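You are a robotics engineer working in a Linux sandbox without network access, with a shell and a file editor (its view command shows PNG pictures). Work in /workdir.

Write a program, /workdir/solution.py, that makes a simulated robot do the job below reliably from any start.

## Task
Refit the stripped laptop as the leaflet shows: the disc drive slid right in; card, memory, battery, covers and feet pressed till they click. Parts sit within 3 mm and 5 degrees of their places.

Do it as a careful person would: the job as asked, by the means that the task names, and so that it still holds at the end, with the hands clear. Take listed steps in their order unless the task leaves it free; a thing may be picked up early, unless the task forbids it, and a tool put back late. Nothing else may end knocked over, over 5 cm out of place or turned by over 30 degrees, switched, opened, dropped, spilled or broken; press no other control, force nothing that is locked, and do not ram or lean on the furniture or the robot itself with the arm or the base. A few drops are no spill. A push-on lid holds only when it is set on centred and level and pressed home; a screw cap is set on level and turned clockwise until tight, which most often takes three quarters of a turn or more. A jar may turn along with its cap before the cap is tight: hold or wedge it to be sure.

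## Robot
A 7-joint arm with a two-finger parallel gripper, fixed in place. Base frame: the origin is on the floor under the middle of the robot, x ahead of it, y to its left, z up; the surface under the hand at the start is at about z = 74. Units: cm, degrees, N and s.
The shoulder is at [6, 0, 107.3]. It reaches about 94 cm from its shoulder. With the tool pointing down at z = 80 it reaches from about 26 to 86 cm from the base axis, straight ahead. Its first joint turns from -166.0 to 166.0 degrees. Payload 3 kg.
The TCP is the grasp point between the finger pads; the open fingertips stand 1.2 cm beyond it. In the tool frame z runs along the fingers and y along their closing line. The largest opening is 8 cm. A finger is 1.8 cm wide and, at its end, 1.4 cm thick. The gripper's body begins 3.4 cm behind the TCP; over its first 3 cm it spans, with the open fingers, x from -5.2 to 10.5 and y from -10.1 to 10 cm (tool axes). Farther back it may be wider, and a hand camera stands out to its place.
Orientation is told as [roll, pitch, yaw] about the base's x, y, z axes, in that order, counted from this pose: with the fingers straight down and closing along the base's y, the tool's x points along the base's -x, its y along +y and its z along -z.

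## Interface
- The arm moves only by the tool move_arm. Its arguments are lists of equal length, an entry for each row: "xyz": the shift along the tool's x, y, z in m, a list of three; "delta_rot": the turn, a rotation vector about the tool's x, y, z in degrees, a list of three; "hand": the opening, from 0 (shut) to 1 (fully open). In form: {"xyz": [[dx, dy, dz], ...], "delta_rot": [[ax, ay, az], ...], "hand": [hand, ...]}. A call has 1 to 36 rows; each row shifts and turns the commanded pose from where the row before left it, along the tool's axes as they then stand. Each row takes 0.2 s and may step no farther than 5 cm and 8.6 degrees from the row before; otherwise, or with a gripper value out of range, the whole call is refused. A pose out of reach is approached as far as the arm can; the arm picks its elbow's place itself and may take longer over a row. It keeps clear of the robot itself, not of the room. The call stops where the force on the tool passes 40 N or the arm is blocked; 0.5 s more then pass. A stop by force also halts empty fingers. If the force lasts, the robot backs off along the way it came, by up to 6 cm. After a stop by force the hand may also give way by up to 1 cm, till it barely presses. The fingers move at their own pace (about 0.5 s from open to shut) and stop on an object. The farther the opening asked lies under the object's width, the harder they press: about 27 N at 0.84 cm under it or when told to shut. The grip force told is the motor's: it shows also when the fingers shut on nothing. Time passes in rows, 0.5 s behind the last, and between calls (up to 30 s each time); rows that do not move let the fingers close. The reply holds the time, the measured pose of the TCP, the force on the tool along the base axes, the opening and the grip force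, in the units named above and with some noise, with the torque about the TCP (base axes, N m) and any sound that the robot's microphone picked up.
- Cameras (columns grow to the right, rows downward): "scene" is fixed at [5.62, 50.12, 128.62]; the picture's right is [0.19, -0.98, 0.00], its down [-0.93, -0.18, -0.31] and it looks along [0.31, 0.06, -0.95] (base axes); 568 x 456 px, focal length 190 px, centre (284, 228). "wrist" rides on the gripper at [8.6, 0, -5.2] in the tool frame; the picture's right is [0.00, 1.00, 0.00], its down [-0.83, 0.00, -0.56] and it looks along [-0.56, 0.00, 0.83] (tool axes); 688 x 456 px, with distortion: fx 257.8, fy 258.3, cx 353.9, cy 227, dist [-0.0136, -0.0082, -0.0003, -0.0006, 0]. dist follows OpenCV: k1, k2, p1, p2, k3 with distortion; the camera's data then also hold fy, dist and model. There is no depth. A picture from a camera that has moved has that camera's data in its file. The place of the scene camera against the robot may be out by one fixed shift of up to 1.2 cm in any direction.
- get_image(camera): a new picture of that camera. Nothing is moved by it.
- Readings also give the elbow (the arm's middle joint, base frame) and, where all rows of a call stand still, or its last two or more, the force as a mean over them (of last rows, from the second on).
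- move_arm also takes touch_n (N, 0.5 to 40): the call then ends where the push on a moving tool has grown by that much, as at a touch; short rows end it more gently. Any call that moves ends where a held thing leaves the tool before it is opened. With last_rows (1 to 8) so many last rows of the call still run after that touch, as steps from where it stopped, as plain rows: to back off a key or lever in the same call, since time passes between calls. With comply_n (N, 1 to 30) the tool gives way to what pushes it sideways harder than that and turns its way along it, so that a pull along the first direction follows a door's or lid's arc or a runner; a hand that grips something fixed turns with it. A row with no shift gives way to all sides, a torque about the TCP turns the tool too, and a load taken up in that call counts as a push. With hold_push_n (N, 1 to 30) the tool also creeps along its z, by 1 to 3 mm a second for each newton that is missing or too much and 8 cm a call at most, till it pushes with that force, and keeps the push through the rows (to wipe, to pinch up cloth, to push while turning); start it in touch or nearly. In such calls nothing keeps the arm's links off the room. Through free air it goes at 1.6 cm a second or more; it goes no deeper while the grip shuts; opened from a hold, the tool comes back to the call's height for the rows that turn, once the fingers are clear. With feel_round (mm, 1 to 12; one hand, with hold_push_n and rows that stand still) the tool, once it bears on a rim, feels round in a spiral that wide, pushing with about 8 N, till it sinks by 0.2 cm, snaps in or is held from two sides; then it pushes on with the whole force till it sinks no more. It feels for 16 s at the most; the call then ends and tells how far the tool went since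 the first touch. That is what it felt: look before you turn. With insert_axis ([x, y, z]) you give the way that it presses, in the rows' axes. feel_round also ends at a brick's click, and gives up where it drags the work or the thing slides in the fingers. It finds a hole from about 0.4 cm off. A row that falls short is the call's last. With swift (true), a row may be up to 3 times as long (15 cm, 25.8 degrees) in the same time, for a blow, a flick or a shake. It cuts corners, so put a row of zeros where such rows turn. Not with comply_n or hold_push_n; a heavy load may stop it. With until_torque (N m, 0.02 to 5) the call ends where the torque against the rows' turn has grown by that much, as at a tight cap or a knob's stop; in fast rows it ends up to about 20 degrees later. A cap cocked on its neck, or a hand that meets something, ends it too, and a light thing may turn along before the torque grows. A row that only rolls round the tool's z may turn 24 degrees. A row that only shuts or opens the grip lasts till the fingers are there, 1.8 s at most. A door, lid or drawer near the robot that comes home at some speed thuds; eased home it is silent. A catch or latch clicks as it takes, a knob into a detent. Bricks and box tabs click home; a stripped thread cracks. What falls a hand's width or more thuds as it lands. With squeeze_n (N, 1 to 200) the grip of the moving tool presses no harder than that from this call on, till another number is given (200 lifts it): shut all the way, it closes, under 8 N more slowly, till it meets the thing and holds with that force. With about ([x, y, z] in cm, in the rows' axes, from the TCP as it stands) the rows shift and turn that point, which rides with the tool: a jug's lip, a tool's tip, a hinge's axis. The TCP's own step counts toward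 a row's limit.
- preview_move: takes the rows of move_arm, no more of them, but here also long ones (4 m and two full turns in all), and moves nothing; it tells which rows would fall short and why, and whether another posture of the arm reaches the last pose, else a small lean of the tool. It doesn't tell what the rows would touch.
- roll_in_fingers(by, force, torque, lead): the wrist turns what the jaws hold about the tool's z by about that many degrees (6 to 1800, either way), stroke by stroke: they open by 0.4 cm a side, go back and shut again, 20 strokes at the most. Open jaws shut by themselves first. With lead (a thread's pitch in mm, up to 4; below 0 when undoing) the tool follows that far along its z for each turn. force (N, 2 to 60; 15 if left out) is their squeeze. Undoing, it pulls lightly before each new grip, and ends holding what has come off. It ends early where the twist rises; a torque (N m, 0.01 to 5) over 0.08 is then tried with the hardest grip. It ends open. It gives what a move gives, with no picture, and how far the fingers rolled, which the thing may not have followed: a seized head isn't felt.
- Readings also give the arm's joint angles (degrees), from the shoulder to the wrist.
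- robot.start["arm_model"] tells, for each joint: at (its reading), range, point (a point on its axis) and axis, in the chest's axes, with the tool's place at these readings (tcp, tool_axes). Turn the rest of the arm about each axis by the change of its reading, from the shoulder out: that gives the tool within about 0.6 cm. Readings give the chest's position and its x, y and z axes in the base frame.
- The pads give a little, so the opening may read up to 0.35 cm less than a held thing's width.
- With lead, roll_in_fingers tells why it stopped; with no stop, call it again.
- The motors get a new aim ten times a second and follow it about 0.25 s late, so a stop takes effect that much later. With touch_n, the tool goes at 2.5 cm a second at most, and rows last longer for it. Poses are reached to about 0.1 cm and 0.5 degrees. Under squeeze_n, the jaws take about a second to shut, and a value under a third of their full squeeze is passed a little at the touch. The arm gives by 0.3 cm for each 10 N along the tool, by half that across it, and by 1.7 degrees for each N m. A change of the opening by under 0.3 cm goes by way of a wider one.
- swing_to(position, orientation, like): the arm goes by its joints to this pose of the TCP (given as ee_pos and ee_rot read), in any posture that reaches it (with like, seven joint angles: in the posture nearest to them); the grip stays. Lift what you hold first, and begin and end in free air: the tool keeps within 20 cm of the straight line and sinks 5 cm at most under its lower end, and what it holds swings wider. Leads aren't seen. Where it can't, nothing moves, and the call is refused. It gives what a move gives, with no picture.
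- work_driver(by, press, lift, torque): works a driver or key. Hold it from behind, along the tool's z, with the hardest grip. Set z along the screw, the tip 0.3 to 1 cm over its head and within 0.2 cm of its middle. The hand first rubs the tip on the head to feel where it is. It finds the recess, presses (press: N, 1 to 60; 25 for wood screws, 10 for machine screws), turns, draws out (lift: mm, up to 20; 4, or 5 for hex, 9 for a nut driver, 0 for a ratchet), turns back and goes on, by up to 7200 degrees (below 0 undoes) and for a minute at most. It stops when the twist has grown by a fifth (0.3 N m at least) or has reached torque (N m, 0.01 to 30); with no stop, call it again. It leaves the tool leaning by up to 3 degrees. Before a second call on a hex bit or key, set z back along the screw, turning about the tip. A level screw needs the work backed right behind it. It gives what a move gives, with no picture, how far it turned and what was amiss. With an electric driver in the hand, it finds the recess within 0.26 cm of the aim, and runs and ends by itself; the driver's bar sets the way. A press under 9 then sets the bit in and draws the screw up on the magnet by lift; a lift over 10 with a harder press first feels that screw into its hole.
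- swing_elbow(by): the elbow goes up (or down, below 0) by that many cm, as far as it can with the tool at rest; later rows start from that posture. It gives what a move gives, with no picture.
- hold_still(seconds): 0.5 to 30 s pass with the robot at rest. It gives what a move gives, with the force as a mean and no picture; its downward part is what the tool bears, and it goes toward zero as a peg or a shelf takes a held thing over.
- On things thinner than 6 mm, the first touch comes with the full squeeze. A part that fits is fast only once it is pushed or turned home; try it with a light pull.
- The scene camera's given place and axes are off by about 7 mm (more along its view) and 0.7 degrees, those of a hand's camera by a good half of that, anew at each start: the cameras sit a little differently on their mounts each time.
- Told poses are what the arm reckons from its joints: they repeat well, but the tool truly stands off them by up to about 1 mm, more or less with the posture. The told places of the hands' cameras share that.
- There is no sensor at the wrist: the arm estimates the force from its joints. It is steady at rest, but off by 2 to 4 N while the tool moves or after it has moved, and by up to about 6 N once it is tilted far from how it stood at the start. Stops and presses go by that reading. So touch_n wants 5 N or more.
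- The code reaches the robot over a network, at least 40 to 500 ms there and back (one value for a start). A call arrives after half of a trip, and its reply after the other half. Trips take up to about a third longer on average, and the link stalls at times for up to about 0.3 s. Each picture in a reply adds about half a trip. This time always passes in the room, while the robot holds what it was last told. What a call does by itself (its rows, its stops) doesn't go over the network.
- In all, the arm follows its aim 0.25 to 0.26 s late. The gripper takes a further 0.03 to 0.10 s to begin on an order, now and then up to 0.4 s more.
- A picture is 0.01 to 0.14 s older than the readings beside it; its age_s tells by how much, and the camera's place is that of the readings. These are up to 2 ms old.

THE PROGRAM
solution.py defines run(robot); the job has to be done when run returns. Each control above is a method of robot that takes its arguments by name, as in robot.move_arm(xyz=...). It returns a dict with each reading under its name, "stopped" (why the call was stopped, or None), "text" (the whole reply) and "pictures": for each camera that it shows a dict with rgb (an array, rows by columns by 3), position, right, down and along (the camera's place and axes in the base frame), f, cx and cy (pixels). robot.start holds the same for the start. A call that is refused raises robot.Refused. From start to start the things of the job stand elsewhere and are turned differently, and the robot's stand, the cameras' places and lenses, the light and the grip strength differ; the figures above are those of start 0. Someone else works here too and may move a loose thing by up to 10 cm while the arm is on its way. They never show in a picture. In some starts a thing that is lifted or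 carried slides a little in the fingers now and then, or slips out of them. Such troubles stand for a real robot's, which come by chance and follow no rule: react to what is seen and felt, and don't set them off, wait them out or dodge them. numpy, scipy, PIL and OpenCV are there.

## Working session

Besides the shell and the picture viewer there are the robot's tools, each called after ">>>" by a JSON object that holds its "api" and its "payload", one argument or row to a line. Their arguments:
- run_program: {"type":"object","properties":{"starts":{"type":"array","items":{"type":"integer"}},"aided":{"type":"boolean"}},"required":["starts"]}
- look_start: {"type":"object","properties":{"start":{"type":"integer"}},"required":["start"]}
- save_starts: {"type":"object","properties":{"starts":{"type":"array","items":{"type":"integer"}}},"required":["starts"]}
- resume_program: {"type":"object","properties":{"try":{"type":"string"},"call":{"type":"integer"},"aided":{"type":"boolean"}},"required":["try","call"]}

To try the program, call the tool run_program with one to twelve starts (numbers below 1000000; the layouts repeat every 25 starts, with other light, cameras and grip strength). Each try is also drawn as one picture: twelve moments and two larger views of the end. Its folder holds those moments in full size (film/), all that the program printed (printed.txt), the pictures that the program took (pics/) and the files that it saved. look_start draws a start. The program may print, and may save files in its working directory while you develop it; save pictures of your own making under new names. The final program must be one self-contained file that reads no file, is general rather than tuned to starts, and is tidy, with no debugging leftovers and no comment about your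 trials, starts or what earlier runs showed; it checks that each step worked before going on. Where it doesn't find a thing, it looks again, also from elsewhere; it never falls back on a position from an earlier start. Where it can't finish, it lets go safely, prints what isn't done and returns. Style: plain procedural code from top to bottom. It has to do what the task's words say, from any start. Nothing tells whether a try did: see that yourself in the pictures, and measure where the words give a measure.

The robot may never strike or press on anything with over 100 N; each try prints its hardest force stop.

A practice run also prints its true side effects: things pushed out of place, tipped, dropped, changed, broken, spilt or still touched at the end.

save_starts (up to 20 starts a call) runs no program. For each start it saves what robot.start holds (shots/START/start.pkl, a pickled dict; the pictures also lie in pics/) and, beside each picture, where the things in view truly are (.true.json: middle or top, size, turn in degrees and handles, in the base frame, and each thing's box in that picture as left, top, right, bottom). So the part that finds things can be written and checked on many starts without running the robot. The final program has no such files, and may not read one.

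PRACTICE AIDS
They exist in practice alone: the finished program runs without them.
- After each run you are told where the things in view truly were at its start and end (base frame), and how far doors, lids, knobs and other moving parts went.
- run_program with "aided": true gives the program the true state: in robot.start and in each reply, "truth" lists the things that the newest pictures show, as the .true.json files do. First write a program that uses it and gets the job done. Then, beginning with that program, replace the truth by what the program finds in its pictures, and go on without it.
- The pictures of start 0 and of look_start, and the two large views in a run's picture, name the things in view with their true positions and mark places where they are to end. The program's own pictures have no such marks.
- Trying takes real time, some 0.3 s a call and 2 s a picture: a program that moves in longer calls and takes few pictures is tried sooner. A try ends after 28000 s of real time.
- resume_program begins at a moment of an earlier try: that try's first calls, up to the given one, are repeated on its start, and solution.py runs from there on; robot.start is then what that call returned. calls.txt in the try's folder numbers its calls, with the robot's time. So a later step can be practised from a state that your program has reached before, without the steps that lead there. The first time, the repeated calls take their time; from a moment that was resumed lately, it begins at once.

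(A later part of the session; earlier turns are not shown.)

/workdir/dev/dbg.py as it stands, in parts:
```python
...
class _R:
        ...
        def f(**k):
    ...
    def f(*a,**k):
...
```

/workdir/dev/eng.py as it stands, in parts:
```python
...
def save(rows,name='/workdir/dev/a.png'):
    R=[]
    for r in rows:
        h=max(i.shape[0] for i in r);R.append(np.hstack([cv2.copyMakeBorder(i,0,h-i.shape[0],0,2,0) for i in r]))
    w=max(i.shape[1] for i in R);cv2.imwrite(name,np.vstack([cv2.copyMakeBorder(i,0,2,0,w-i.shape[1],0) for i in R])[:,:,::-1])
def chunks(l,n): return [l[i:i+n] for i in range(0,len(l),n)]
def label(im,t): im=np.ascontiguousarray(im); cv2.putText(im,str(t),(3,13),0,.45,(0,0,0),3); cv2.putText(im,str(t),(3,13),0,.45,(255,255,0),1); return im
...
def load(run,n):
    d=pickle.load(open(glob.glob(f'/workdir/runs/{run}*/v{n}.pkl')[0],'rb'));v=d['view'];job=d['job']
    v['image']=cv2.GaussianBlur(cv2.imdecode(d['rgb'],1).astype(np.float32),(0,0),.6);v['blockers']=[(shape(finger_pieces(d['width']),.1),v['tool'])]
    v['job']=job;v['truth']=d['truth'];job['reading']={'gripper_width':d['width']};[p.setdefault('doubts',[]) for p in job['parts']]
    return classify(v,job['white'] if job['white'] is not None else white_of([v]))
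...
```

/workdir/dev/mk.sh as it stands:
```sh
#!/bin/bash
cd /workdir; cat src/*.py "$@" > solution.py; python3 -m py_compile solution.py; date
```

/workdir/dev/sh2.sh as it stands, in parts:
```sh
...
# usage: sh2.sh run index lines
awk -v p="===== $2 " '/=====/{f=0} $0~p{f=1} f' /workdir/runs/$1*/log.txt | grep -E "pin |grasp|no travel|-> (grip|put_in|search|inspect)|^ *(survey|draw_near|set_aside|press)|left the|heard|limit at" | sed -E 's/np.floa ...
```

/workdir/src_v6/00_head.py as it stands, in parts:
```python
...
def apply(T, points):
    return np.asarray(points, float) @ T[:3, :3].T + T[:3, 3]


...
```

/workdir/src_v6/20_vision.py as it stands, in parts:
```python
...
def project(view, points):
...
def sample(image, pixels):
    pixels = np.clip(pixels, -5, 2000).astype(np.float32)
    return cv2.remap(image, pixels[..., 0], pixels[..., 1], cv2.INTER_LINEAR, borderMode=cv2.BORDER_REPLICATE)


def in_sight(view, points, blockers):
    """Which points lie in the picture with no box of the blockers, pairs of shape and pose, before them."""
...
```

```bash
cd /workdir && ls runs/053_start516 | grep -v pkl; for r in runs/053_*; do echo -n "${r: -3} "; awk '/===== 2 /{p=1} /===== 3 /{p=0} p' $r/log.txt | grep -E "^-> inspect|^  ease_in \[11" | sed 's/.*left/left/; s/-> inspect//' | tr '\n' ' '; echo; done; for a in "517 306" "517 76" "521 351" "516 686"; do set -- $a; echo "--- $a"; grep -B5 -A2 "#$2 " runs/053_start$1/log.txt | sed 's/np.float64//g' | cut -c1-125; done
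```

```text
calls.txt
film
film.png
log.txt
pics
printed.txt
solution.py
516  [ 0.01  0.02  0.03  0.61 -0.19 -1.  ] left -0.01 
517  [ 0.03 -0.02  0.03  0.98 -0.17 -0.85] left -0.04 
518  [-0.06  0.03  0.05  0.09 -0.24 -0.21] left -0.05 
519  [-0.01  0.02  0.06  0.35 -0.06 -0.72] left -0.03 
520  [-0.02  0.04  0.07  0.54  0.02 -0.31] left -0.03 
521  [ 0.02  0.05  0.04  0.77 -0.19 -0.19] left -0.04 
522  [ 0.   -0.01  0.08  0.12  0.06  0.15] left -0.00 
523  [ 0.06 -0.    0.07  1.05  0.26  0.04] left -0.07 
524  [-0.02  0.03  0.07  0.75  0.   -0.51] left -0.01 
525  [-0.   -0.02  0.04  0.85  0.12 -0.03] left -0.03 
530  [ 0.05  0.01  0.06  1.04 -0.08 -0.37] left -0.02 
534  [-0.06 -0.02  0.05  1.39  0.04 -0.29] left -0.04 
--- 517 306
  #301 mo t475 [24.99  2.68  2.77  0.3   0.1  68.64] F [-0.9 -1.4  2.4] w 4.77
  #302 mo t476 [24.98  2.69  2.51  0.3   0.1  68.64] F [-1.3 -0.4  1.8] w 4.77
  #303 mo t478 [24.99  2.69  2.25  0.3   0.2  68.64] F [-0.8 -0.8  2.4] w 4.77
  #304 mo t479 [24.95  2.74  1.94  0.3   0.2  68.74] F [0.2 0.2 2.7] w 4.77
  #305 mo t480 [24.96  2.71  1.78  0.3   0.1  68.64] F [-0.4  0.5  2.4] w 4.77
  #306 mo t481 [24.94  2.72  1.57  0.2   0.1  68.64] F [-0.2 -0.7  2.8] w 4.77 ('stopped in row 2', 'the force on the tool pa
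  ease_in [24.95  2.71  1.52  0.3   0.13 68.78] ((1.408909742491673),) left 0.05
  #307 mo t483 [24.96  2.73  1.56  0.2   0.1  68.64] F [-0.4 -0.4  2.8] w 2.88
--- 517 76
  #72 mo t126 [  0.8    1.11   3.87  -0.   -10.3   90.13] F [-0.4 -0.8  0. ] w 3.41
  #73 mo t127 [  0.84   0.99   3.75  -0.   -10.3   90.13] F [-0.6 -0.2  0.8] w 3.41
  #74 mo t128 [  0.8    1.08   3.88  -0.   -10.3   90.13] F [0.3 0.3 0.4] w 3.41
  #75 mo t129 [  0.79   1.1    3.63  -0.   -10.3   90.13] F [ 0.2 -0.1  1. ] w 3.41
  ease_in [ 0.8   1.06  2.86  0.   -9.99 90.21] ((0.96), (0.76)) left 0.77
  #76 mo t130 [  0.89   1.14   3.68  -0.2  -10.    90.11] F [ 1.  -1.5  3.2] w 4.4 ('stopped in row 2', 'the force on the too
  #77 mo t132 [  0.99   0.76   5.81  -0.2  -10.    90.01] F [ 0.2 -0.7  0.2] w 3.89
-> put_in True
--- 521 351
  held [-0.01 -0.01 -1.31 -0.34  0.14 -0.  ] yaw -0.0 s 0.72 at [11.62 -6.98  3.49 -0.34  0.26  0.1 ] v348 True
  laptop [43.5   9.2  74.02] -90.15 s 0.41 (v348) 0.860758366211034
  #349 mo t628 [11.59 -6.99  4.72  0.5  -0.2   0.15] F [ 0.7  1.9 -1.9] w 5.3
  #350 mo t629 [11.61 -6.99  4.54  0.5  -0.2   0.15] F [ 0.7  1.1 -1.8] w 5.3
  ease_in [11.61 -7.    3.37  0.34 -0.14  0.04] ((1.32), (1.12)) left 1.17
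  #351 mo t631 [11.61 -7.21  4.42  0.1  -0.    0.15] F [ 0.4 -1.   1.9] w 6.2 ('stopped in row 2', 'the force on the tool pas
  #352 mo t633 [11.61 -7.2   6.66  0.    0.    0.15] F [-0.5  0.3 -1.4] w 5.81
-> put_in True
--- 516 686
  #681 mo t1023 [  0.03   9.08   5.61  -0.    -0.1  179.83] F [-0.6 -1.   1.4] w 0.0
  #682 mo t1024 [  0.03   9.05   5.38  -0.    -0.1  179.83] F [-0.6 -1.   0.6] w 0.0
  #683 mo t1025 [  0.02   9.08   5.19  -0.    -0.1  179.83] F [-0.2 -0.1  0.3] w 0.0
  #684 mo t1026 [  0.04   9.1    5.02  -0.1   -0.2  179.83] F [ 0.7 -1.5  4.8] w 0.0
  #685 mo t1027 [  0.01   9.12   4.92  -0.1   -0.2  179.83] F [ 1.  -2.4  7.9] w 0.0
  #686 mo t1028 [  0.01   9.13   4.5   -0.    -0.1  179.83] F [0.7 0.6 0.4] w 0.0 ('stopped in row 2', 'the force on the tool
  ease_in [  0.01   9.1    4.47   0.     0.   180.  ] ((1.1315083680157443), -0.45, 0.45) left 0.03
  #687 mo t1030 [  0.01   9.13   4.5   -0.2   -0.1  179.83] F [0.6 0.7 7.9] w 0.0
```

```bash
cd /workdir && cat > dev/bays.py <<'E'
exec(open('/workdir/dev/eng.py').read())
t=[]
for run in sys.argv[1:]:
  for d in sorted(glob.glob(f'/workdir/runs/{run}_*')):
    k=min(int(f.split('_')[-1][:-4]) for f in glob.glob(d+'/job7_*.pkl'))
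    ns=[n for n in sorted(int(os.path.basename(f)[1:-4]) for f in glob.glob(d+'/v*.pkl')) if n<=k][-2:]
    v,w=[load(os.path.basename(d),n) for n in ns];T=pickle.load(open(d+'/job7_%d.pkl'%k,'rb'))['laptop']
    x,y=np.meshgrid(np.arange(-4,17,.08),np.arange(6,-12,-.08));pts=apply(T,np.stack([x,y,0*x+2.6],-1))
    ok=in_sight(v,pts.reshape(-1,3),[]).reshape(x.shape)[...,None]
    im=np.where(ok,sample(v['image'],project(v,pts)),sample(w['image'],project(w,pts)))
    t.append(label((255*(im/255)**.7).astype(np.uint8),d[-3:]))
save(chunks(t,6))
E
python3 dev/bays.py 050 053
```

```text
(no output)
```

View /workdir/dev/a.png

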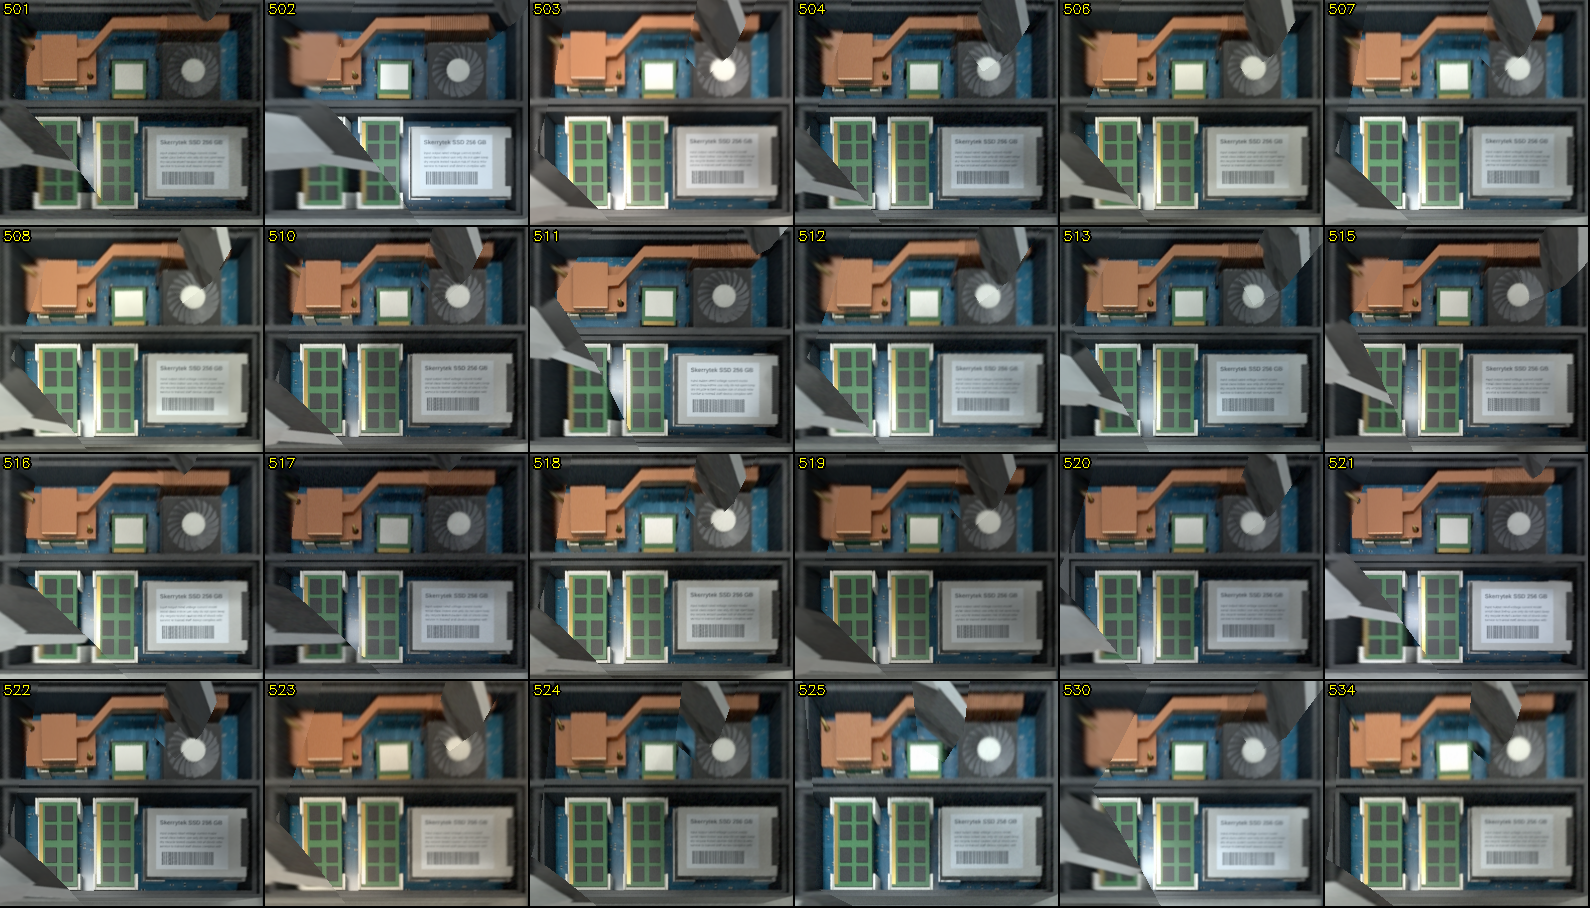

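```bash
cd /workdir && rm -rf src_v7 && cp -r src src_v7 && dev/mk.sh && wc -l solution.py && (python3 -m pyflakes solution.py 2>&1 | head -5); python3 - <<'E'
import ast,re,collections
s=open('/workdir/solution.py').read();t=ast.parse(s)
names=collections.Counter(n.id for n in ast.walk(t) if isinstance(n,ast.Name) and isinstance(n.ctx,ast.Load))
for n in t.body:
    if isinstance(n,ast.FunctionDef):
        if not names[n.name] and n.name!='run': print('unused fn',n.name)
        loads={x.id for x in ast.walk(n) if isinstance(x,ast.Name) and isinstance(x.ctx,ast.Load)}
        for a in [x.arg for x in n.args.args]+[x.id for x in ast.walk(n) if isinstance(x,ast.Name) and isinstance(x.ctx,ast.Store)]:
            if a not in loads and a!='_': print('unused',n.name,a)
    if isinstance(n,ast.Assign):
        for x in n.targets:
            if not names[x.id]: print('unused const',x.id)
print('longest line',max(map(len,s.splitlines())),'| 3+ blanks',len(re.findall(r'\n{4,}',s)),'| ends nl',s.endswith('\n'))
print(re.findall(r'.*(?:open\(|pickle|truth|print\(|import ).*',s))
E
```

```text
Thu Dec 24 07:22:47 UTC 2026
1683 solution.py
python3.13: No module named pyflakes
longest line 128 | 3+ blanks 0 | ends nl True
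['import cv2', 'import numpy as np', 'from scipy.spatial.transform import Rotation', 'def room_to_open(job, part, tool, breadth, margin):', '        if room_to_open(job, part, raised(seat_of(job, part) @ grasp, lift), breadth, margin):', '        print("Not done: the laptop wasn\'t found.")', '    print("Not fitted: " + ", ".join(missing) + "." if missing else "All parts are fitted.")']
```

>>> {"api": "run_program", "payload": {
  "starts": [600,602,605,606,609,611,612,614,616,617,619,621]
}}

```text
start 600: the program ran to its end; ended at 1449 s after 853 calls; force stops 1, the hardest at 40 N; side effects: none; picture: runs/054_start600/film.png
truly, at the start (base frame, cm): laptop processor middle [29.7, 22.6, 75.5], turned -56.0 degrees; heat pipe middle [9.5, 80.6, 75.9], turned -45.0 degrees; laptop fan middle [34.5, 16.8, 75.8], turned -45.0 degrees; small solid-state disk middle [45.9, 18.7, 75.7], turned 45.0 degrees; slim disc drive middle [-4.0, 62.6, 76.2], turned -45.0 degrees; wireless card middle [40.7, 12.2, 75.3], turned -48.0 degrees; laptop memory stick middle [36.0, 29.2, 75.4], turned -57.0 degrees; laptop memory stick middle [40.8, 25.2, 75.4], turned -33.0 degrees; long battery pack middle [-15.9, 78.2, 75.2], turned 130.0 degrees; vented bay cover middle [5.2, 72.0, 75.8], turned -49.0 degrees; plain bay cover middle [51.4, 35.6, 75.8], turned -45.0 degrees; push-in foot middle [59.0, 57.1, 74.8], turned 179.0 degrees; push-in foot middle [37.5, 5.7, 74.7], turned -64.0 degrees
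truly, at the end (base frame, cm): slim disc drive middle [10.8, 52.6, 76.1], turned -45.0 degrees; long battery pack middle [27.3, 54.1, 76.3], turned -45.0 degrees; vented bay cover middle [26.3, 43.9, 77.5], turned -45.0 degrees; plain bay cover middle [20.5, 38.1, 77.5], turned -45.0 degrees; push-in foot middle [36.6, 44.4, 77.5], turned 133.0 degrees; push-in foot middle [17.5, 63.5, 77.5], turned 134.0 degrees; stripped laptop middle [20.8, 47.7, 75.6], turned -45.0 degrees; leaflet middle [42.2, 77.5, 87.3], turned -45.0 degrees
All parts are fitted.

start 602: the program ran to its end; ended at 1044 s after 699 calls; force stops 2, the hardest at 40 N; side effects: none; picture: runs/054_start602/film.png
truly, at the start (base frame, cm): laptop processor middle [31.2, -14.9, 75.5], turned -88.0 degrees; heat pipe middle [58.7, 40.3, 75.9], turned -90.0 degrees; laptop fan middle [31.7, -22.3, 75.8], turned -89.0 degrees; small solid-state disk middle [40.7, -29.2, 75.7], turned 0.0 degrees; slim disc drive middle [35.3, 39.2, 76.2], turned 4.0 degrees; wireless card middle [31.7, -29.4, 75.5], turned -100.0 degrees; laptop memory stick middle [39.7, -15.2, 75.4], turned -89.0 degrees; laptop memory stick middle [40.9, -21.1, 75.4], turned -92.0 degrees; long battery pack middle [36.1, 58.0, 75.3], turned 63.0 degrees; vented bay cover middle [50.0, 37.1, 75.8], turned -87.0 degrees; plain bay cover middle [56.5, -21.2, 75.8], turned -90.0 degrees; push-in foot middle [62.2, 8.6, 74.8], turned 87.0 degrees; push-in foot middle [60.4, 14.2, 74.8], turned 19.0 degrees; stripped laptop middle [43.5, 9.0, 75.6], turned -90.0 degrees; leaflet middle [76.5, 0.2, 87.3], turned -88.0 degrees
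truly, at the end (base frame, cm): slim disc drive middle [39.8, 19.8, 76.1], turned -90.0 degrees; long battery pack middle [52.5, 9.2, 76.3], turned -90.0 degrees; vented bay cover middle [44.6, 2.7, 77.5], turned -90.0 degrees; plain bay cover middle [36.4, 2.7, 77.5], turned -90.0 degrees; push-in foot middle [52.2, -4.3, 77.5], turned 89.0 degrees; push-in foot middle [52.3, 22.7, 77.5], turned 89.0 degrees; stripped laptop middle [43.4, 9.3, 75.6], turned -90.0 degrees; leaflet middle [76.5, 0.2, 87.3], turned -88.0 degrees
All parts are fitted.

start 605: the program ran to its end; ended at 1001 s after 424 calls; force stops 3, the hardest at 46 N; side effects: none; picture: runs/054_start605/film.png
truly, at the start (base frame, cm): laptop processor middle [43.8, 7.5, 75.5], turned -48.0 degrees; heat pipe middle [23.7, 66.5, 75.9], turned -45.0 degrees; laptop fan middle [48.6, 2.7, 75.8], turned -45.0 degrees; small solid-state disk middle [59.3, 4.4, 75.7], turned 41.0 degrees; slim disc drive middle [10.2, 48.5, 76.2], turned -45.0 degrees; wireless card middle [53.8, -2.3, 75.5], turned -46.0 degrees; laptop memory stick middle [48.6, 13.1, 75.4], turned -41.0 degrees; laptop memory stick middle [55.6, 10.7, 75.4], turned -45.0 degrees; long battery pack middle [-3.7, 65.1, 75.1], turned -101.0 degrees; vented bay cover middle [19.3, 58.2, 75.8], turned -44.0 degrees; plain bay cover middle [65.7, 21.5, 75.8], turned -48.0 degrees; push-in foot middle [52.5, 46.1, 74.8], turned -103.0 degrees; push-in foot middle [71.2, 36.5, 74.8], turned 122.0 degrees; stripped laptop middle [35.0, 33.6, 75.6], turned -45.0 degrees
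truly, at the end (base frame, cm): laptop processor middle [45.5, 40.7, 77.1], turned 62.0 degrees; heat pipe middle [23.7, 66.5, 75.9], turned -45.0 degrees; laptop fan middle [48.6, 2.7, 75.8], turned -45.0 degrees; small solid-state disk middle [59.3, 4.4, 75.7], turned 41.0 degrees; slim disc drive middle [10.2, 48.5, 76.2], turned -45.0 degrees; wireless card middle [53.8, -2.3, 75.5], turned -46.0 degrees; laptop memory stick middle [48.6, 13.1, 75.4], turned -41.0 degrees; laptop memory stick middle [55.6, 10.7, 75.4], turned -45.0 degrees; long battery pack middle [-3.7, 65.1, 75.1], turned -101.0 degrees; vented bay cover middle [18.6, 56.8, 75.8], turned -39.0 degrees; plain bay cover middle [65.7, 21.5, 75.8], turned -48.0 degrees; push-in foot middle [71.2, 36.5, 74.8], turned 122.0 degrees; stripped laptop middle [46.2, 39.4, 76.5], turned 62.0 degrees; leaflet middle [61.4, 66.4, 87.3], turned -45.0 degrees
Not fitted: processor, fan, heat pipe, card, memory, memory, disk, drive, vented cover, plain cover, battery, foot, foot.

start 606: the program ran to its end; ended at 1130 s after 724 calls; force stops 1, the hardest at 40 N; side effects: none; picture: runs/054_start606/film.png
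truly, at the start (base frame, cm): laptop processor middle [43.6, 14.9, 75.5], turned -52.0 degrees; heat pipe middle [23.7, 73.6, 75.9], turned -45.0 degrees; laptop fan middle [48.6, 9.8, 75.8], turned -45.0 degrees; small solid-state disk middle [60.0, 11.7, 75.7], turned 45.0 degrees; slim disc drive middle [9.3, 51.9, 76.2], turned 144.0 degrees; wireless card middle [54.4, 5.0, 75.5], turned -52.0 degrees; laptop memory stick middle [49.9, 21.5, 75.4], turned -50.0 degrees; laptop memory stick middle [56.2, 19.9, 75.3], turned -32.0 degrees; long battery pack middle [-6.6, 72.2, 74.9], turned 54.0 degrees; vented bay cover middle [19.4, 65.0, 75.8], turned -45.0 degrees; plain bay cover middle [65.5, 28.5, 75.8], turned -45.0 degrees; push-in foot middle [67.9, 15.0, 75.1], turned 106.0 degrees; push-in foot middle [66.3, 6.8, 74.8], turned -67.0 degrees; stripped laptop middle [35.0, 40.7, 75.6], turned -45.0 degrees
truly, at the end (base frame, cm): slim disc drive middle [24.8, 45.7, 76.1], turned -45.0 degrees; long battery pack middle [41.2, 47.2, 76.3], turned -45.0 degrees; vented bay cover middle [40.3, 36.9, 77.5], turned -45.0 degrees; plain bay cover middle [34.5, 31.2, 77.5], turned -45.0 degrees; push-in foot middle [31.5, 56.6, 77.5], turned -45.0 degrees; push-in foot middle [50.6, 37.4, 77.5], turned -45.0 degrees; stripped laptop middle [34.8, 40.8, 75.6], turned -45.0 degrees; leaflet middle [54.0, 69.4, 87.3], turned -37.0 degrees
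All parts are fitted.

start 609: the program ran to its end; ended at 953 s after 675 calls; force stops 4, the hardest at 40 N; side effects: none; picture: runs/054_start609/film.png
truly, at the start (base frame, cm): laptop processor middle [33.2, 18.3, 75.5], turned -47.0 degrees; heat pipe middle [13.0, 77.1, 75.9], turned -45.0 degrees; laptop fan middle [38.1, 13.8, 75.8], turned -40.0 degrees; small solid-state disk middle [49.4, 15.2, 75.7], turned 45.0 degrees; slim disc drive middle [1.4, 56.9, 76.2], turned -137.0 degrees; wireless card middle [43.3, 8.0, 75.5], turned -45.0 degrees; laptop memory stick middle [42.1, 26.6, 75.4], turned -55.0 degrees; laptop memory stick middle [46.2, 23.3, 75.2], turned -44.0 degrees; long battery pack middle [-15.4, 73.6, 75.3], turned -48.0 degrees; vented bay cover middle [8.8, 68.5, 75.8], turned -45.0 degrees; plain bay cover middle [54.9, 32.0, 75.8], turned -45.0 degrees; push-in foot middle [44.1, 44.5, 74.8], turned -74.0 degrees; push-in foot middle [66.4, 42.6, 74.8], turned 6.0 degrees; stripped laptop middle [24.4, 44.2, 75.6], turned -45.0 degrees; leaflet middle [50.2, 67.0, 87.3], turned -42.0 degrees
truly, at the end (base frame, cm): slim disc drive middle [14.2, 49.2, 76.1], turned -45.0 degrees; long battery pack middle [30.6, 50.7, 76.3], turned -45.0 degrees; vented bay cover middle [29.6, 40.4, 77.5], turned -45.0 degrees; plain bay cover middle [23.8, 34.7, 77.5], turned -45.0 degrees; push-in foot middle [20.8, 60.1, 77.5], turned -45.0 degrees; push-in foot middle [39.9, 40.9, 77.5], turned -46.0 degrees; stripped laptop middle [24.1, 44.3, 75.6], turned -45.0 degrees; leaflet middle [50.2, 67.0, 87.3], turned -42.0 degrees
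All parts are fitted.

start 611: the program ran to its end; ended at 928 s after 690 calls; force stops 0; side effects: none; picture: runs/054_start611/film.png
truly, at the start (base frame, cm): laptop processor middle [33.6, -19.8, 75.1], turned -86.0 degrees; heat pipe middle [58.8, 35.3, 75.9], turned -90.0 degrees; laptop fan middle [31.3, -27.5, 75.8], turned -90.0 degrees; small solid-state disk middle [40.7, -34.2, 75.7], turned 0.0 degrees; slim disc drive middle [33.8, 33.5, 76.2], turned -95.0 degrees; wireless card middle [31.5, -33.6, 75.1], turned -91.0 degrees; laptop memory stick middle [41.9, -19.9, 75.4], turned -87.0 degrees; laptop memory stick middle [39.4, -26.6, 75.4], turned -88.0 degrees; long battery pack middle [38.2, 49.6, 75.2], turned 153.0 degrees; vented bay cover middle [49.7, 32.2, 75.8], turned -90.0 degrees; plain bay cover middle [56.5, -26.2, 75.8], turned -90.0 degrees; push-in foot middle [47.9, -27.7, 75.1], turned -163.0 degrees; push-in foot middle [67.0, -19.2, 74.8], turned -141.0 degrees
truly, at the end (base frame, cm): slim disc drive middle [39.8, 14.7, 76.1], turned -90.0 degrees; long battery pack middle [52.4, 4.1, 76.3], turned -90.0 degrees; vented bay cover middle [44.5, -2.5, 77.5], turned -90.0 degrees; plain bay cover middle [36.3, -2.4, 77.5], turned -90.0 degrees; push-in foot middle [52.2, 17.6, 77.5], turned -90.0 degrees; push-in foot middle [52.1, -9.4, 77.5], turned -90.0 degrees; stripped laptop middle [43.3, 4.2, 75.6], turned -90.0 degrees; leaflet middle [80.7, -4.1, 87.3], turned -93.0 degrees
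All parts are fitted.

start 612: the program ran to its end; ended at 982 s after 653 calls; force stops 0; side effects: none; picture: runs/054_start612/film.png
truly, at the start (base frame, cm): laptop processor middle [46.9, 18.6, 75.5], turned -45.0 degrees; heat pipe middle [27.2, 77.1, 75.9], turned -45.0 degrees; laptop fan middle [52.2, 13.3, 75.8], turned -45.0 degrees; small solid-state disk middle [63.6, 15.2, 75.7], turned 45.0 degrees; slim disc drive middle [13.7, 59.1, 76.2], turned -45.0 degrees; wireless card middle [58.8, 9.1, 75.1], turned -43.0 degrees; laptop memory stick middle [52.5, 23.8, 75.4], turned -33.0 degrees; laptop memory stick middle [60.7, 22.4, 75.3], turned -53.0 degrees; long battery pack middle [2.7, 81.5, 74.9], turned 37.0 degrees; vented bay cover middle [23.7, 68.8, 75.8], turned -47.0 degrees; plain bay cover middle [69.1, 32.0, 75.8], turned -45.0 degrees; push-in foot middle [50.0, 54.7, 74.8], turned 10.0 degrees; push-in foot middle [52.0, 5.5, 74.8], turned 86.0 degrees; stripped laptop middle [38.5, 44.2, 75.6], turned -45.0 degrees
truly, at the end (base frame, cm): slim disc drive middle [28.5, 49.1, 76.1], turned -45.0 degrees; long battery pack middle [44.8, 50.5, 76.3], turned -45.0 degrees; vented bay cover middle [43.9, 40.3, 77.5], turned -45.0 degrees; plain bay cover middle [38.1, 34.5, 77.5], turned -45.0 degrees; push-in foot middle [54.1, 40.7, 77.5], turned -45.0 degrees; push-in foot middle [35.1, 59.9, 77.5], turned 134.0 degrees; stripped laptop middle [38.4, 44.1, 75.6], turned -45.0 degrees; leaflet middle [66.8, 62.5, 87.3], turned -54.0 degrees
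All parts are fitted.

start 614: the program ran to its end; ended at 1173 s after 805 calls; force stops 8, the hardest at 40 N; side effects: none; picture: runs/054_start614/film.png
truly, at the start (base frame, cm): laptop processor middle [13.6, -30.2, 75.2], turned -142.0 degrees; heat pipe middle [73.6, -9.5, 75.9], turned -135.0 degrees; laptop fan middle [9.8, -34.5, 75.8], turned -135.0 degrees; small solid-state disk middle [11.7, -45.9, 75.7], turned -45.0 degrees; slim disc drive middle [52.2, 6.6, 76.2], turned 117.0 degrees; wireless card middle [4.6, -39.1, 75.5], turned -136.0 degrees; laptop memory stick middle [21.3, -34.7, 75.4], turned -141.0 degrees; laptop memory stick middle [16.2, -40.0, 75.4], turned -123.0 degrees; long battery pack middle [71.1, 20.8, 74.9], turned -29.0 degrees; vented bay cover middle [65.0, -5.3, 75.8], turned -135.0 degrees; plain bay cover middle [28.5, -51.4, 75.8], turned -135.0 degrees; push-in foot middle [47.8, -36.5, 74.8], turned -96.0 degrees; push-in foot middle [0.0, -42.1, 74.8], turned 147.0 degrees
truly, at the end (base frame, cm): slim disc drive middle [45.6, -10.7, 76.1], turned -135.0 degrees; long battery pack middle [47.1, -27.1, 76.3], turned -135.0 degrees; vented bay cover middle [36.9, -26.2, 77.5], turned -135.0 degrees; plain bay cover middle [31.1, -20.3, 77.5], turned -135.0 degrees; push-in foot middle [56.5, -17.4, 77.5], turned 45.0 degrees; push-in foot middle [37.3, -36.4, 77.5], turned 45.0 degrees; stripped laptop middle [40.7, -20.7, 75.6], turned -135.0 degrees; leaflet middle [66.8, -42.3, 87.3], turned -130.0 degrees
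All parts are fitted.

start 616: the program ran to its end; ended at 1000 s after 739 calls; force stops 1, the hardest at 40 N; side effects: none; picture: runs/054_start616/film.png
truly, at the start (base frame, cm): laptop processor middle [35.3, -10.0, 74.5], turned -88.0 degrees; heat pipe middle [58.7, 45.3, 75.9], turned -90.0 degrees; laptop fan middle [31.3, -17.5, 75.8], turned -90.0 degrees; small solid-state disk middle [40.7, -24.2, 75.7], turned 0.0 degrees; slim disc drive middle [36.5, 42.1, 76.2], turned -90.0 degrees; wireless card middle [30.9, -23.7, 75.2], turned -89.0 degrees; laptop memory stick middle [42.4, -10.2, 75.4], turned -92.0 degrees; laptop memory stick middle [40.1, -16.4, 75.4], turned -96.0 degrees; long battery pack middle [44.7, 65.2, 74.9], turned 0.0 degrees; vented bay cover middle [49.7, 42.2, 75.8], turned -90.0 degrees; plain bay cover middle [56.5, -16.2, 75.8], turned -90.0 degrees; push-in foot middle [63.6, 20.3, 74.8], turned -32.0 degrees; push-in foot middle [49.0, -19.8, 75.1], turned -176.0 degrees; stripped laptop middle [43.5, 14.0, 75.6], turned -90.0 degrees; leaflet middle [78.1, 13.4, 87.3], turned -93.0 degrees
truly, at the end (base frame, cm): slim disc drive middle [39.9, 24.6, 76.1], turned -90.0 degrees; long battery pack middle [52.4, 14.1, 76.3], turned -90.0 degrees; vented bay cover middle [44.6, 7.5, 77.5], turned -90.0 degrees; plain bay cover middle [36.4, 7.6, 77.5], turned -90.0 degrees; push-in foot middle [52.2, 0.6, 77.5], turned 90.0 degrees; push-in foot middle [52.2, 27.6, 77.5], turned -90.0 degrees; stripped laptop middle [43.4, 14.1, 75.6], turned -90.0 degrees; leaflet middle [78.1, 13.4, 87.3], turned -93.0 degrees
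All parts are fitted.

start 617: the program ran to its end; ended at 1023 s after 709 calls; force stops 0; side effects: none; picture: runs/054_start617/film.png
truly, at the start (base frame, cm): laptop processor middle [32.7, -10.3, 75.3], turned -90.0 degrees; heat pipe middle [58.7, 45.3, 75.9], turned -90.0 degrees; laptop fan middle [31.3, -17.5, 75.8], turned -90.0 degrees; small solid-state disk middle [40.6, -24.1, 75.7], turned 1.0 degrees; slim disc drive middle [33.2, 38.9, 76.2], turned 88.0 degrees; wireless card middle [32.8, -25.3, 75.1], turned -91.0 degrees; laptop memory stick middle [45.1, -11.0, 75.1], turned -106.0 degrees; laptop memory stick middle [40.7, -16.5, 75.4], turned -90.0 degrees; long battery pack middle [38.1, 62.1, 75.1], turned -19.0 degrees; vented bay cover middle [49.7, 42.2, 75.8], turned -90.0 degrees; plain bay cover middle [56.5, -16.2, 75.8], turned -90.0 degrees; push-in foot middle [28.4, 7.1, 74.8], turned 79.0 degrees; push-in foot middle [62.2, 7.1, 74.8], turned -141.0 degrees; stripped laptop middle [43.5, 14.0, 75.6], turned -90.0 degrees
truly, at the end (base frame, cm): slim disc drive middle [40.0, 25.1, 76.1], turned -90.0 degrees; long battery pack middle [52.5, 14.5, 76.3], turned -90.0 degrees; vented bay cover middle [44.6, 7.9, 77.5], turned -90.0 degrees; plain bay cover middle [36.4, 8.0, 77.5], turned -90.0 degrees; push-in foot middle [52.1, 1.0, 77.5], turned 90.0 degrees; push-in foot middle [52.3, 28.0, 77.5], turned -90.0 degrees; stripped laptop middle [43.4, 14.5, 75.6], turned -90.0 degrees; leaflet middle [80.1, 9.9, 87.3], turned -86.0 degrees
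All parts are fitted.

start 619: the program ran to its end; ended at 1029 s after 683 calls; force stops 0; side effects: none; picture: runs/054_start619/film.png
truly, at the start (base frame, cm): laptop processor middle [44.2, 20.9, 75.3], turned -43.0 degrees; heat pipe middle [23.7, 80.6, 75.9], turned -45.0 degrees; laptop fan middle [49.0, 16.9, 75.8], turned -49.0 degrees; small solid-state disk middle [60.0, 18.7, 75.7], turned 45.0 degrees; slim disc drive middle [5.2, 66.2, 75.9], turned -139.0 degrees; wireless card middle [53.4, 11.4, 75.5], turned -47.0 degrees; laptop memory stick middle [50.0, 28.8, 75.4], turned -45.0 degrees; laptop memory stick middle [56.0, 26.7, 75.4], turned -32.0 degrees; long battery pack middle [-5.4, 76.6, 75.1], turned 66.0 degrees; vented bay cover middle [19.4, 72.1, 75.8], turned -45.0 degrees; plain bay cover middle [64.9, 35.1, 75.8], turned -45.0 degrees; push-in foot middle [74.5, 22.2, 74.8], turned -173.0 degrees; push-in foot middle [53.8, 35.5, 75.1], turned 74.0 degrees
truly, at the end (base frame, cm): slim disc drive middle [24.9, 52.8, 76.1], turned -45.0 degrees; long battery pack middle [41.2, 54.2, 76.3], turned -45.0 degrees; vented bay cover middle [40.3, 44.0, 77.5], turned -45.0 degrees; plain bay cover middle [34.5, 38.3, 77.5], turned -45.0 degrees; push-in foot middle [50.6, 44.5, 77.5], turned -44.0 degrees; push-in foot middle [31.5, 63.7, 77.5], turned 135.0 degrees; stripped laptop middle [34.8, 47.9, 75.6], turned -45.0 degrees; leaflet middle [61.0, 74.6, 87.3], turned -47.0 degrees
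All parts are fitted.

start 621: the program ran to its end; ended at 973 s after 691 calls; force stops 1, the hardest at 40 N; side effects: none; picture: runs/054_start621/film.png
truly, at the start (base frame, cm): laptop processor middle [31.2, -14.4, 75.5], turned -89.0 degrees; heat pipe middle [58.8, 40.3, 75.9], turned -90.0 degrees; laptop fan middle [31.3, -22.5, 75.8], turned -90.0 degrees; small solid-state disk middle [40.7, -29.2, 75.7], turned 0.0 degrees; slim disc drive middle [36.5, 37.1, 76.2], turned -90.0 degrees; wireless card middle [31.3, -30.0, 75.5], turned -90.0 degrees; laptop memory stick middle [40.1, -14.6, 75.4], turned -84.0 degrees; laptop memory stick middle [40.6, -21.9, 75.4], turned -99.0 degrees; long battery pack middle [36.2, 58.1, 75.1], turned -157.0 degrees; vented bay cover middle [49.7, 37.2, 75.8], turned -90.0 degrees; plain bay cover middle [56.6, -21.5, 75.8], turned -92.0 degrees; push-in foot middle [33.0, -36.9, 74.8], turned -137.0 degrees; push-in foot middle [47.8, -18.9, 75.1], turned 180.0 degrees
truly, at the end (base frame, cm): slim disc drive middle [39.9, 19.7, 76.1], turned -90.0 degrees; long battery pack middle [52.5, 9.1, 76.3], turned -90.0 degrees; vented bay cover middle [44.6, 2.6, 77.5], turned -90.0 degrees; plain bay cover middle [36.4, 2.6, 77.5], turned -90.0 degrees; push-in foot middle [52.1, -4.4, 77.5], turned -91.0 degrees; push-in foot middle [52.3, 22.6, 77.5], turned -90.0 degrees; stripped laptop middle [43.4, 9.2, 75.6], turned -90.0 degrees; leaflet middle [79.9, 13.5, 87.3], turned -91.0 degrees
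All parts are fitted.
```

```bash
cd /workdir; ls runs/054_start605; cat runs/054_start605/printed.txt | head -50; wc -l solution.py src/*.py; ls runs/054_start605/pics | wc -l
```

```text
calls.txt
film
film.png
pics
printed.txt
solution.py
Not fitted: processor, fan, heat pipe, card, memory, memory, disk, drive, vented cover, plain cover, battery, foot, foot.
  1683 solution.py
    70 src/00_head.py
   231 src/10_shapes.py
    96 src/20_vision.py
   175 src/25_colour.py
   311 src/30_motion.py
   310 src/40_find.py
   240 src/50_pick.py
   144 src/60_place.py
    90 src/70_drive.py
    16 src/90_run.py
  3366 total
236
```

View /workdir/runs/054_start605/film.png

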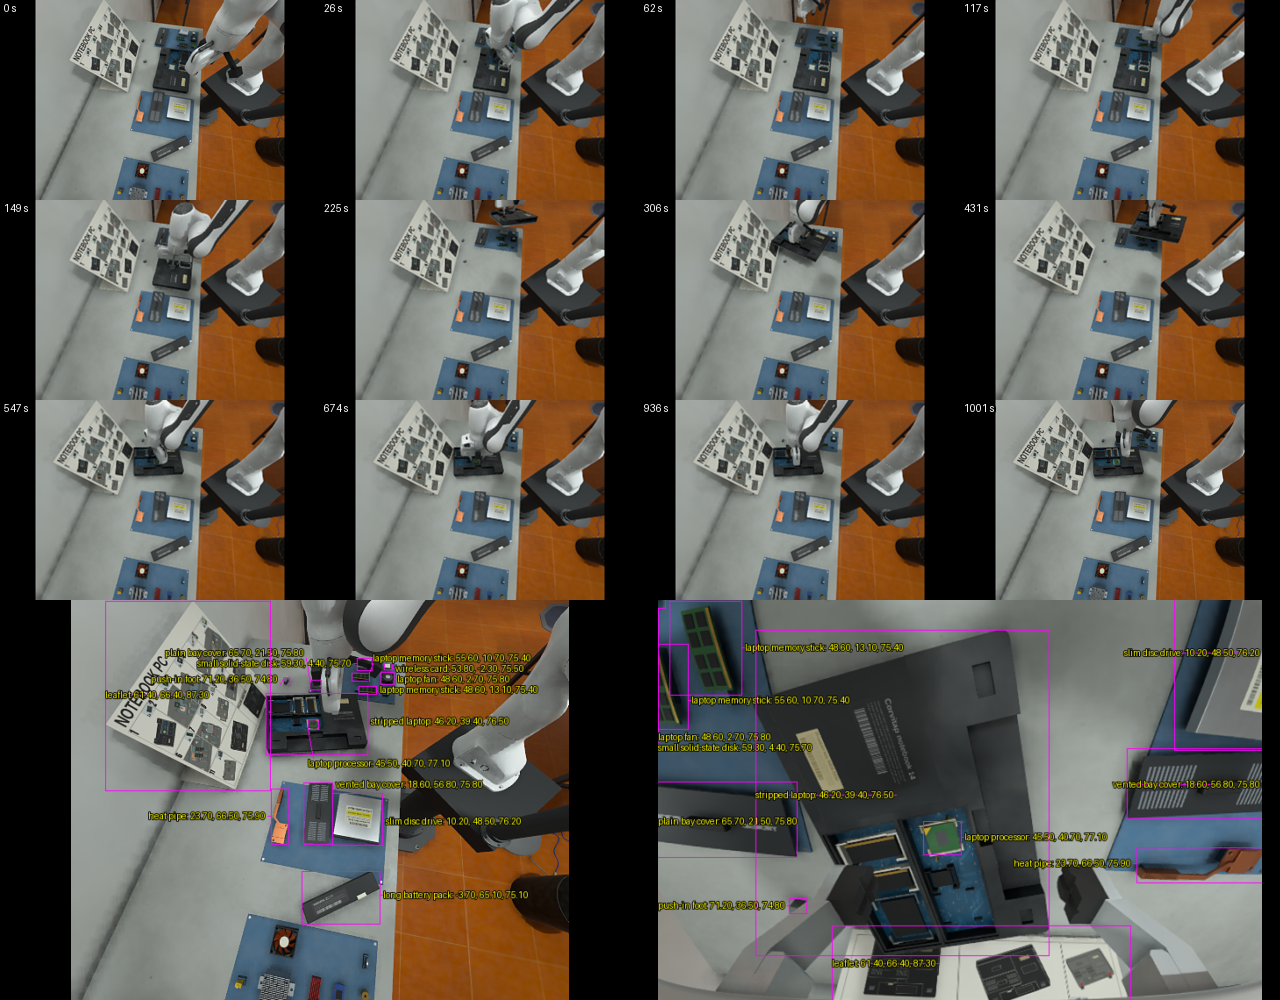

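```bash
cd /workdir; sed -n 1,110p runs/054_start605/calls.txt | cut -c1-330
```

```text
1 3.8 s swing_to
2 4.2 s get_image
3 7.9 s swing_to
4 10.2 s swing_to
5 11.4 s move_arm
6 11.9 s get_image
7 15.2 s swing_to
8 16.4 s move_arm
9 16.9 s get_image
10 20.2 s swing_to
11 21.4 s move_arm
12 21.9 s get_image
13 25.5 s swing_to
14 27.4 s swing_to
15 28.6 s move_arm
16 29.0 s get_image
17 31.7 s swing_to
18 32.8 s move_arm
19 33.3 s get_image
20 37.7 s swing_to
21 38.9 s move_arm
22 39.4 s get_image
23 41.6 s swing_to
24 43.0 s move_arm
25 43.5 s get_image
26 45.9 s swing_to
27 48.0 s swing_to
28 49.1 s move_arm
29 49.6 s get_image
30 52.0 s swing_to
31 54.0 s swing_to
32 55.3 s move_arm
33 55.8 s get_image
34 58.0 s swing_to
35 59.2 s move_arm
36 59.6 s get_image
37 61.5 s swing_to
38 62.8 s move_arm
39 63.2 s get_image
40 95.5 s swing_to
41 97.3 s swing_to
42 98.5 s move_arm
43 99.0 s get_image
44 102.3 s swing_to
45 103.5 s move_arm
46 104.0 s get_image
47 111.1 s swing_to
48 113.1 s move_arm
49 113.7 s get_image
50 115.8 s move_arm
51 117.2 s move_arm
52 118.6 s move_arm
53 120.0 s move_arm
54 121.4 s move_arm
55 123.2 s move_arm
56 125.0 s move_arm
57 125.4 s get_image
58 127.1 s move_arm
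59 129.3 s swing_to
60 129.8 s get_image
61 132.8 s move_arm
62 133.3 s get_image
63 135.2 s move_arm
64 136.4 s move_arm
65 137.5 s move_arm
66 138.7 s move_arm
67 140.1 s move_arm
68 142.2 s move_arm
69 146.9 s move_arm
70 148.9 s move_arm
71 151.7 s swing_to
72 158.3 s move_arm
73 158.8 s get_image
74 162.6 s swing_to
75 163.7 s move_arm
76 164.3 s get_image
77 172.2 s swing_to
78 173.5 s move_arm
79 173.9 s get_image
80 177.2 s swing_to
81 178.3 s move_arm
82 178.8 s get_image
83 181.9 s swing_to
84 183.6 s swing_to
85 184.8 s move_arm
86 185.3 s get_image
87 187.7 s swing_to
88 188.9 s move_arm
89 189.4 s get_image
90 200.8 s swing_to
91 202.0 s move_arm
92 202.4 s get_image
93 205.7 s swing_to
94 206.9 s move_arm
95 207.4 s get_image
96 209.5 s swing_to
97 210.7 s move_arm
98 211.1 s get_image
99 213.6 s swing_to
100 215.7 s swing_to
101 216.9 s move_arm
102 217.3 s get_image
103 219.6 s swing_to
104 221.6 s swing_to
105 222.8 s move_arm
106 223.3 s get_image
107 225.5 s swing_to
108 226.7 s move_arm
109 227.2 s get_image
110 229.1 s swing_to
```

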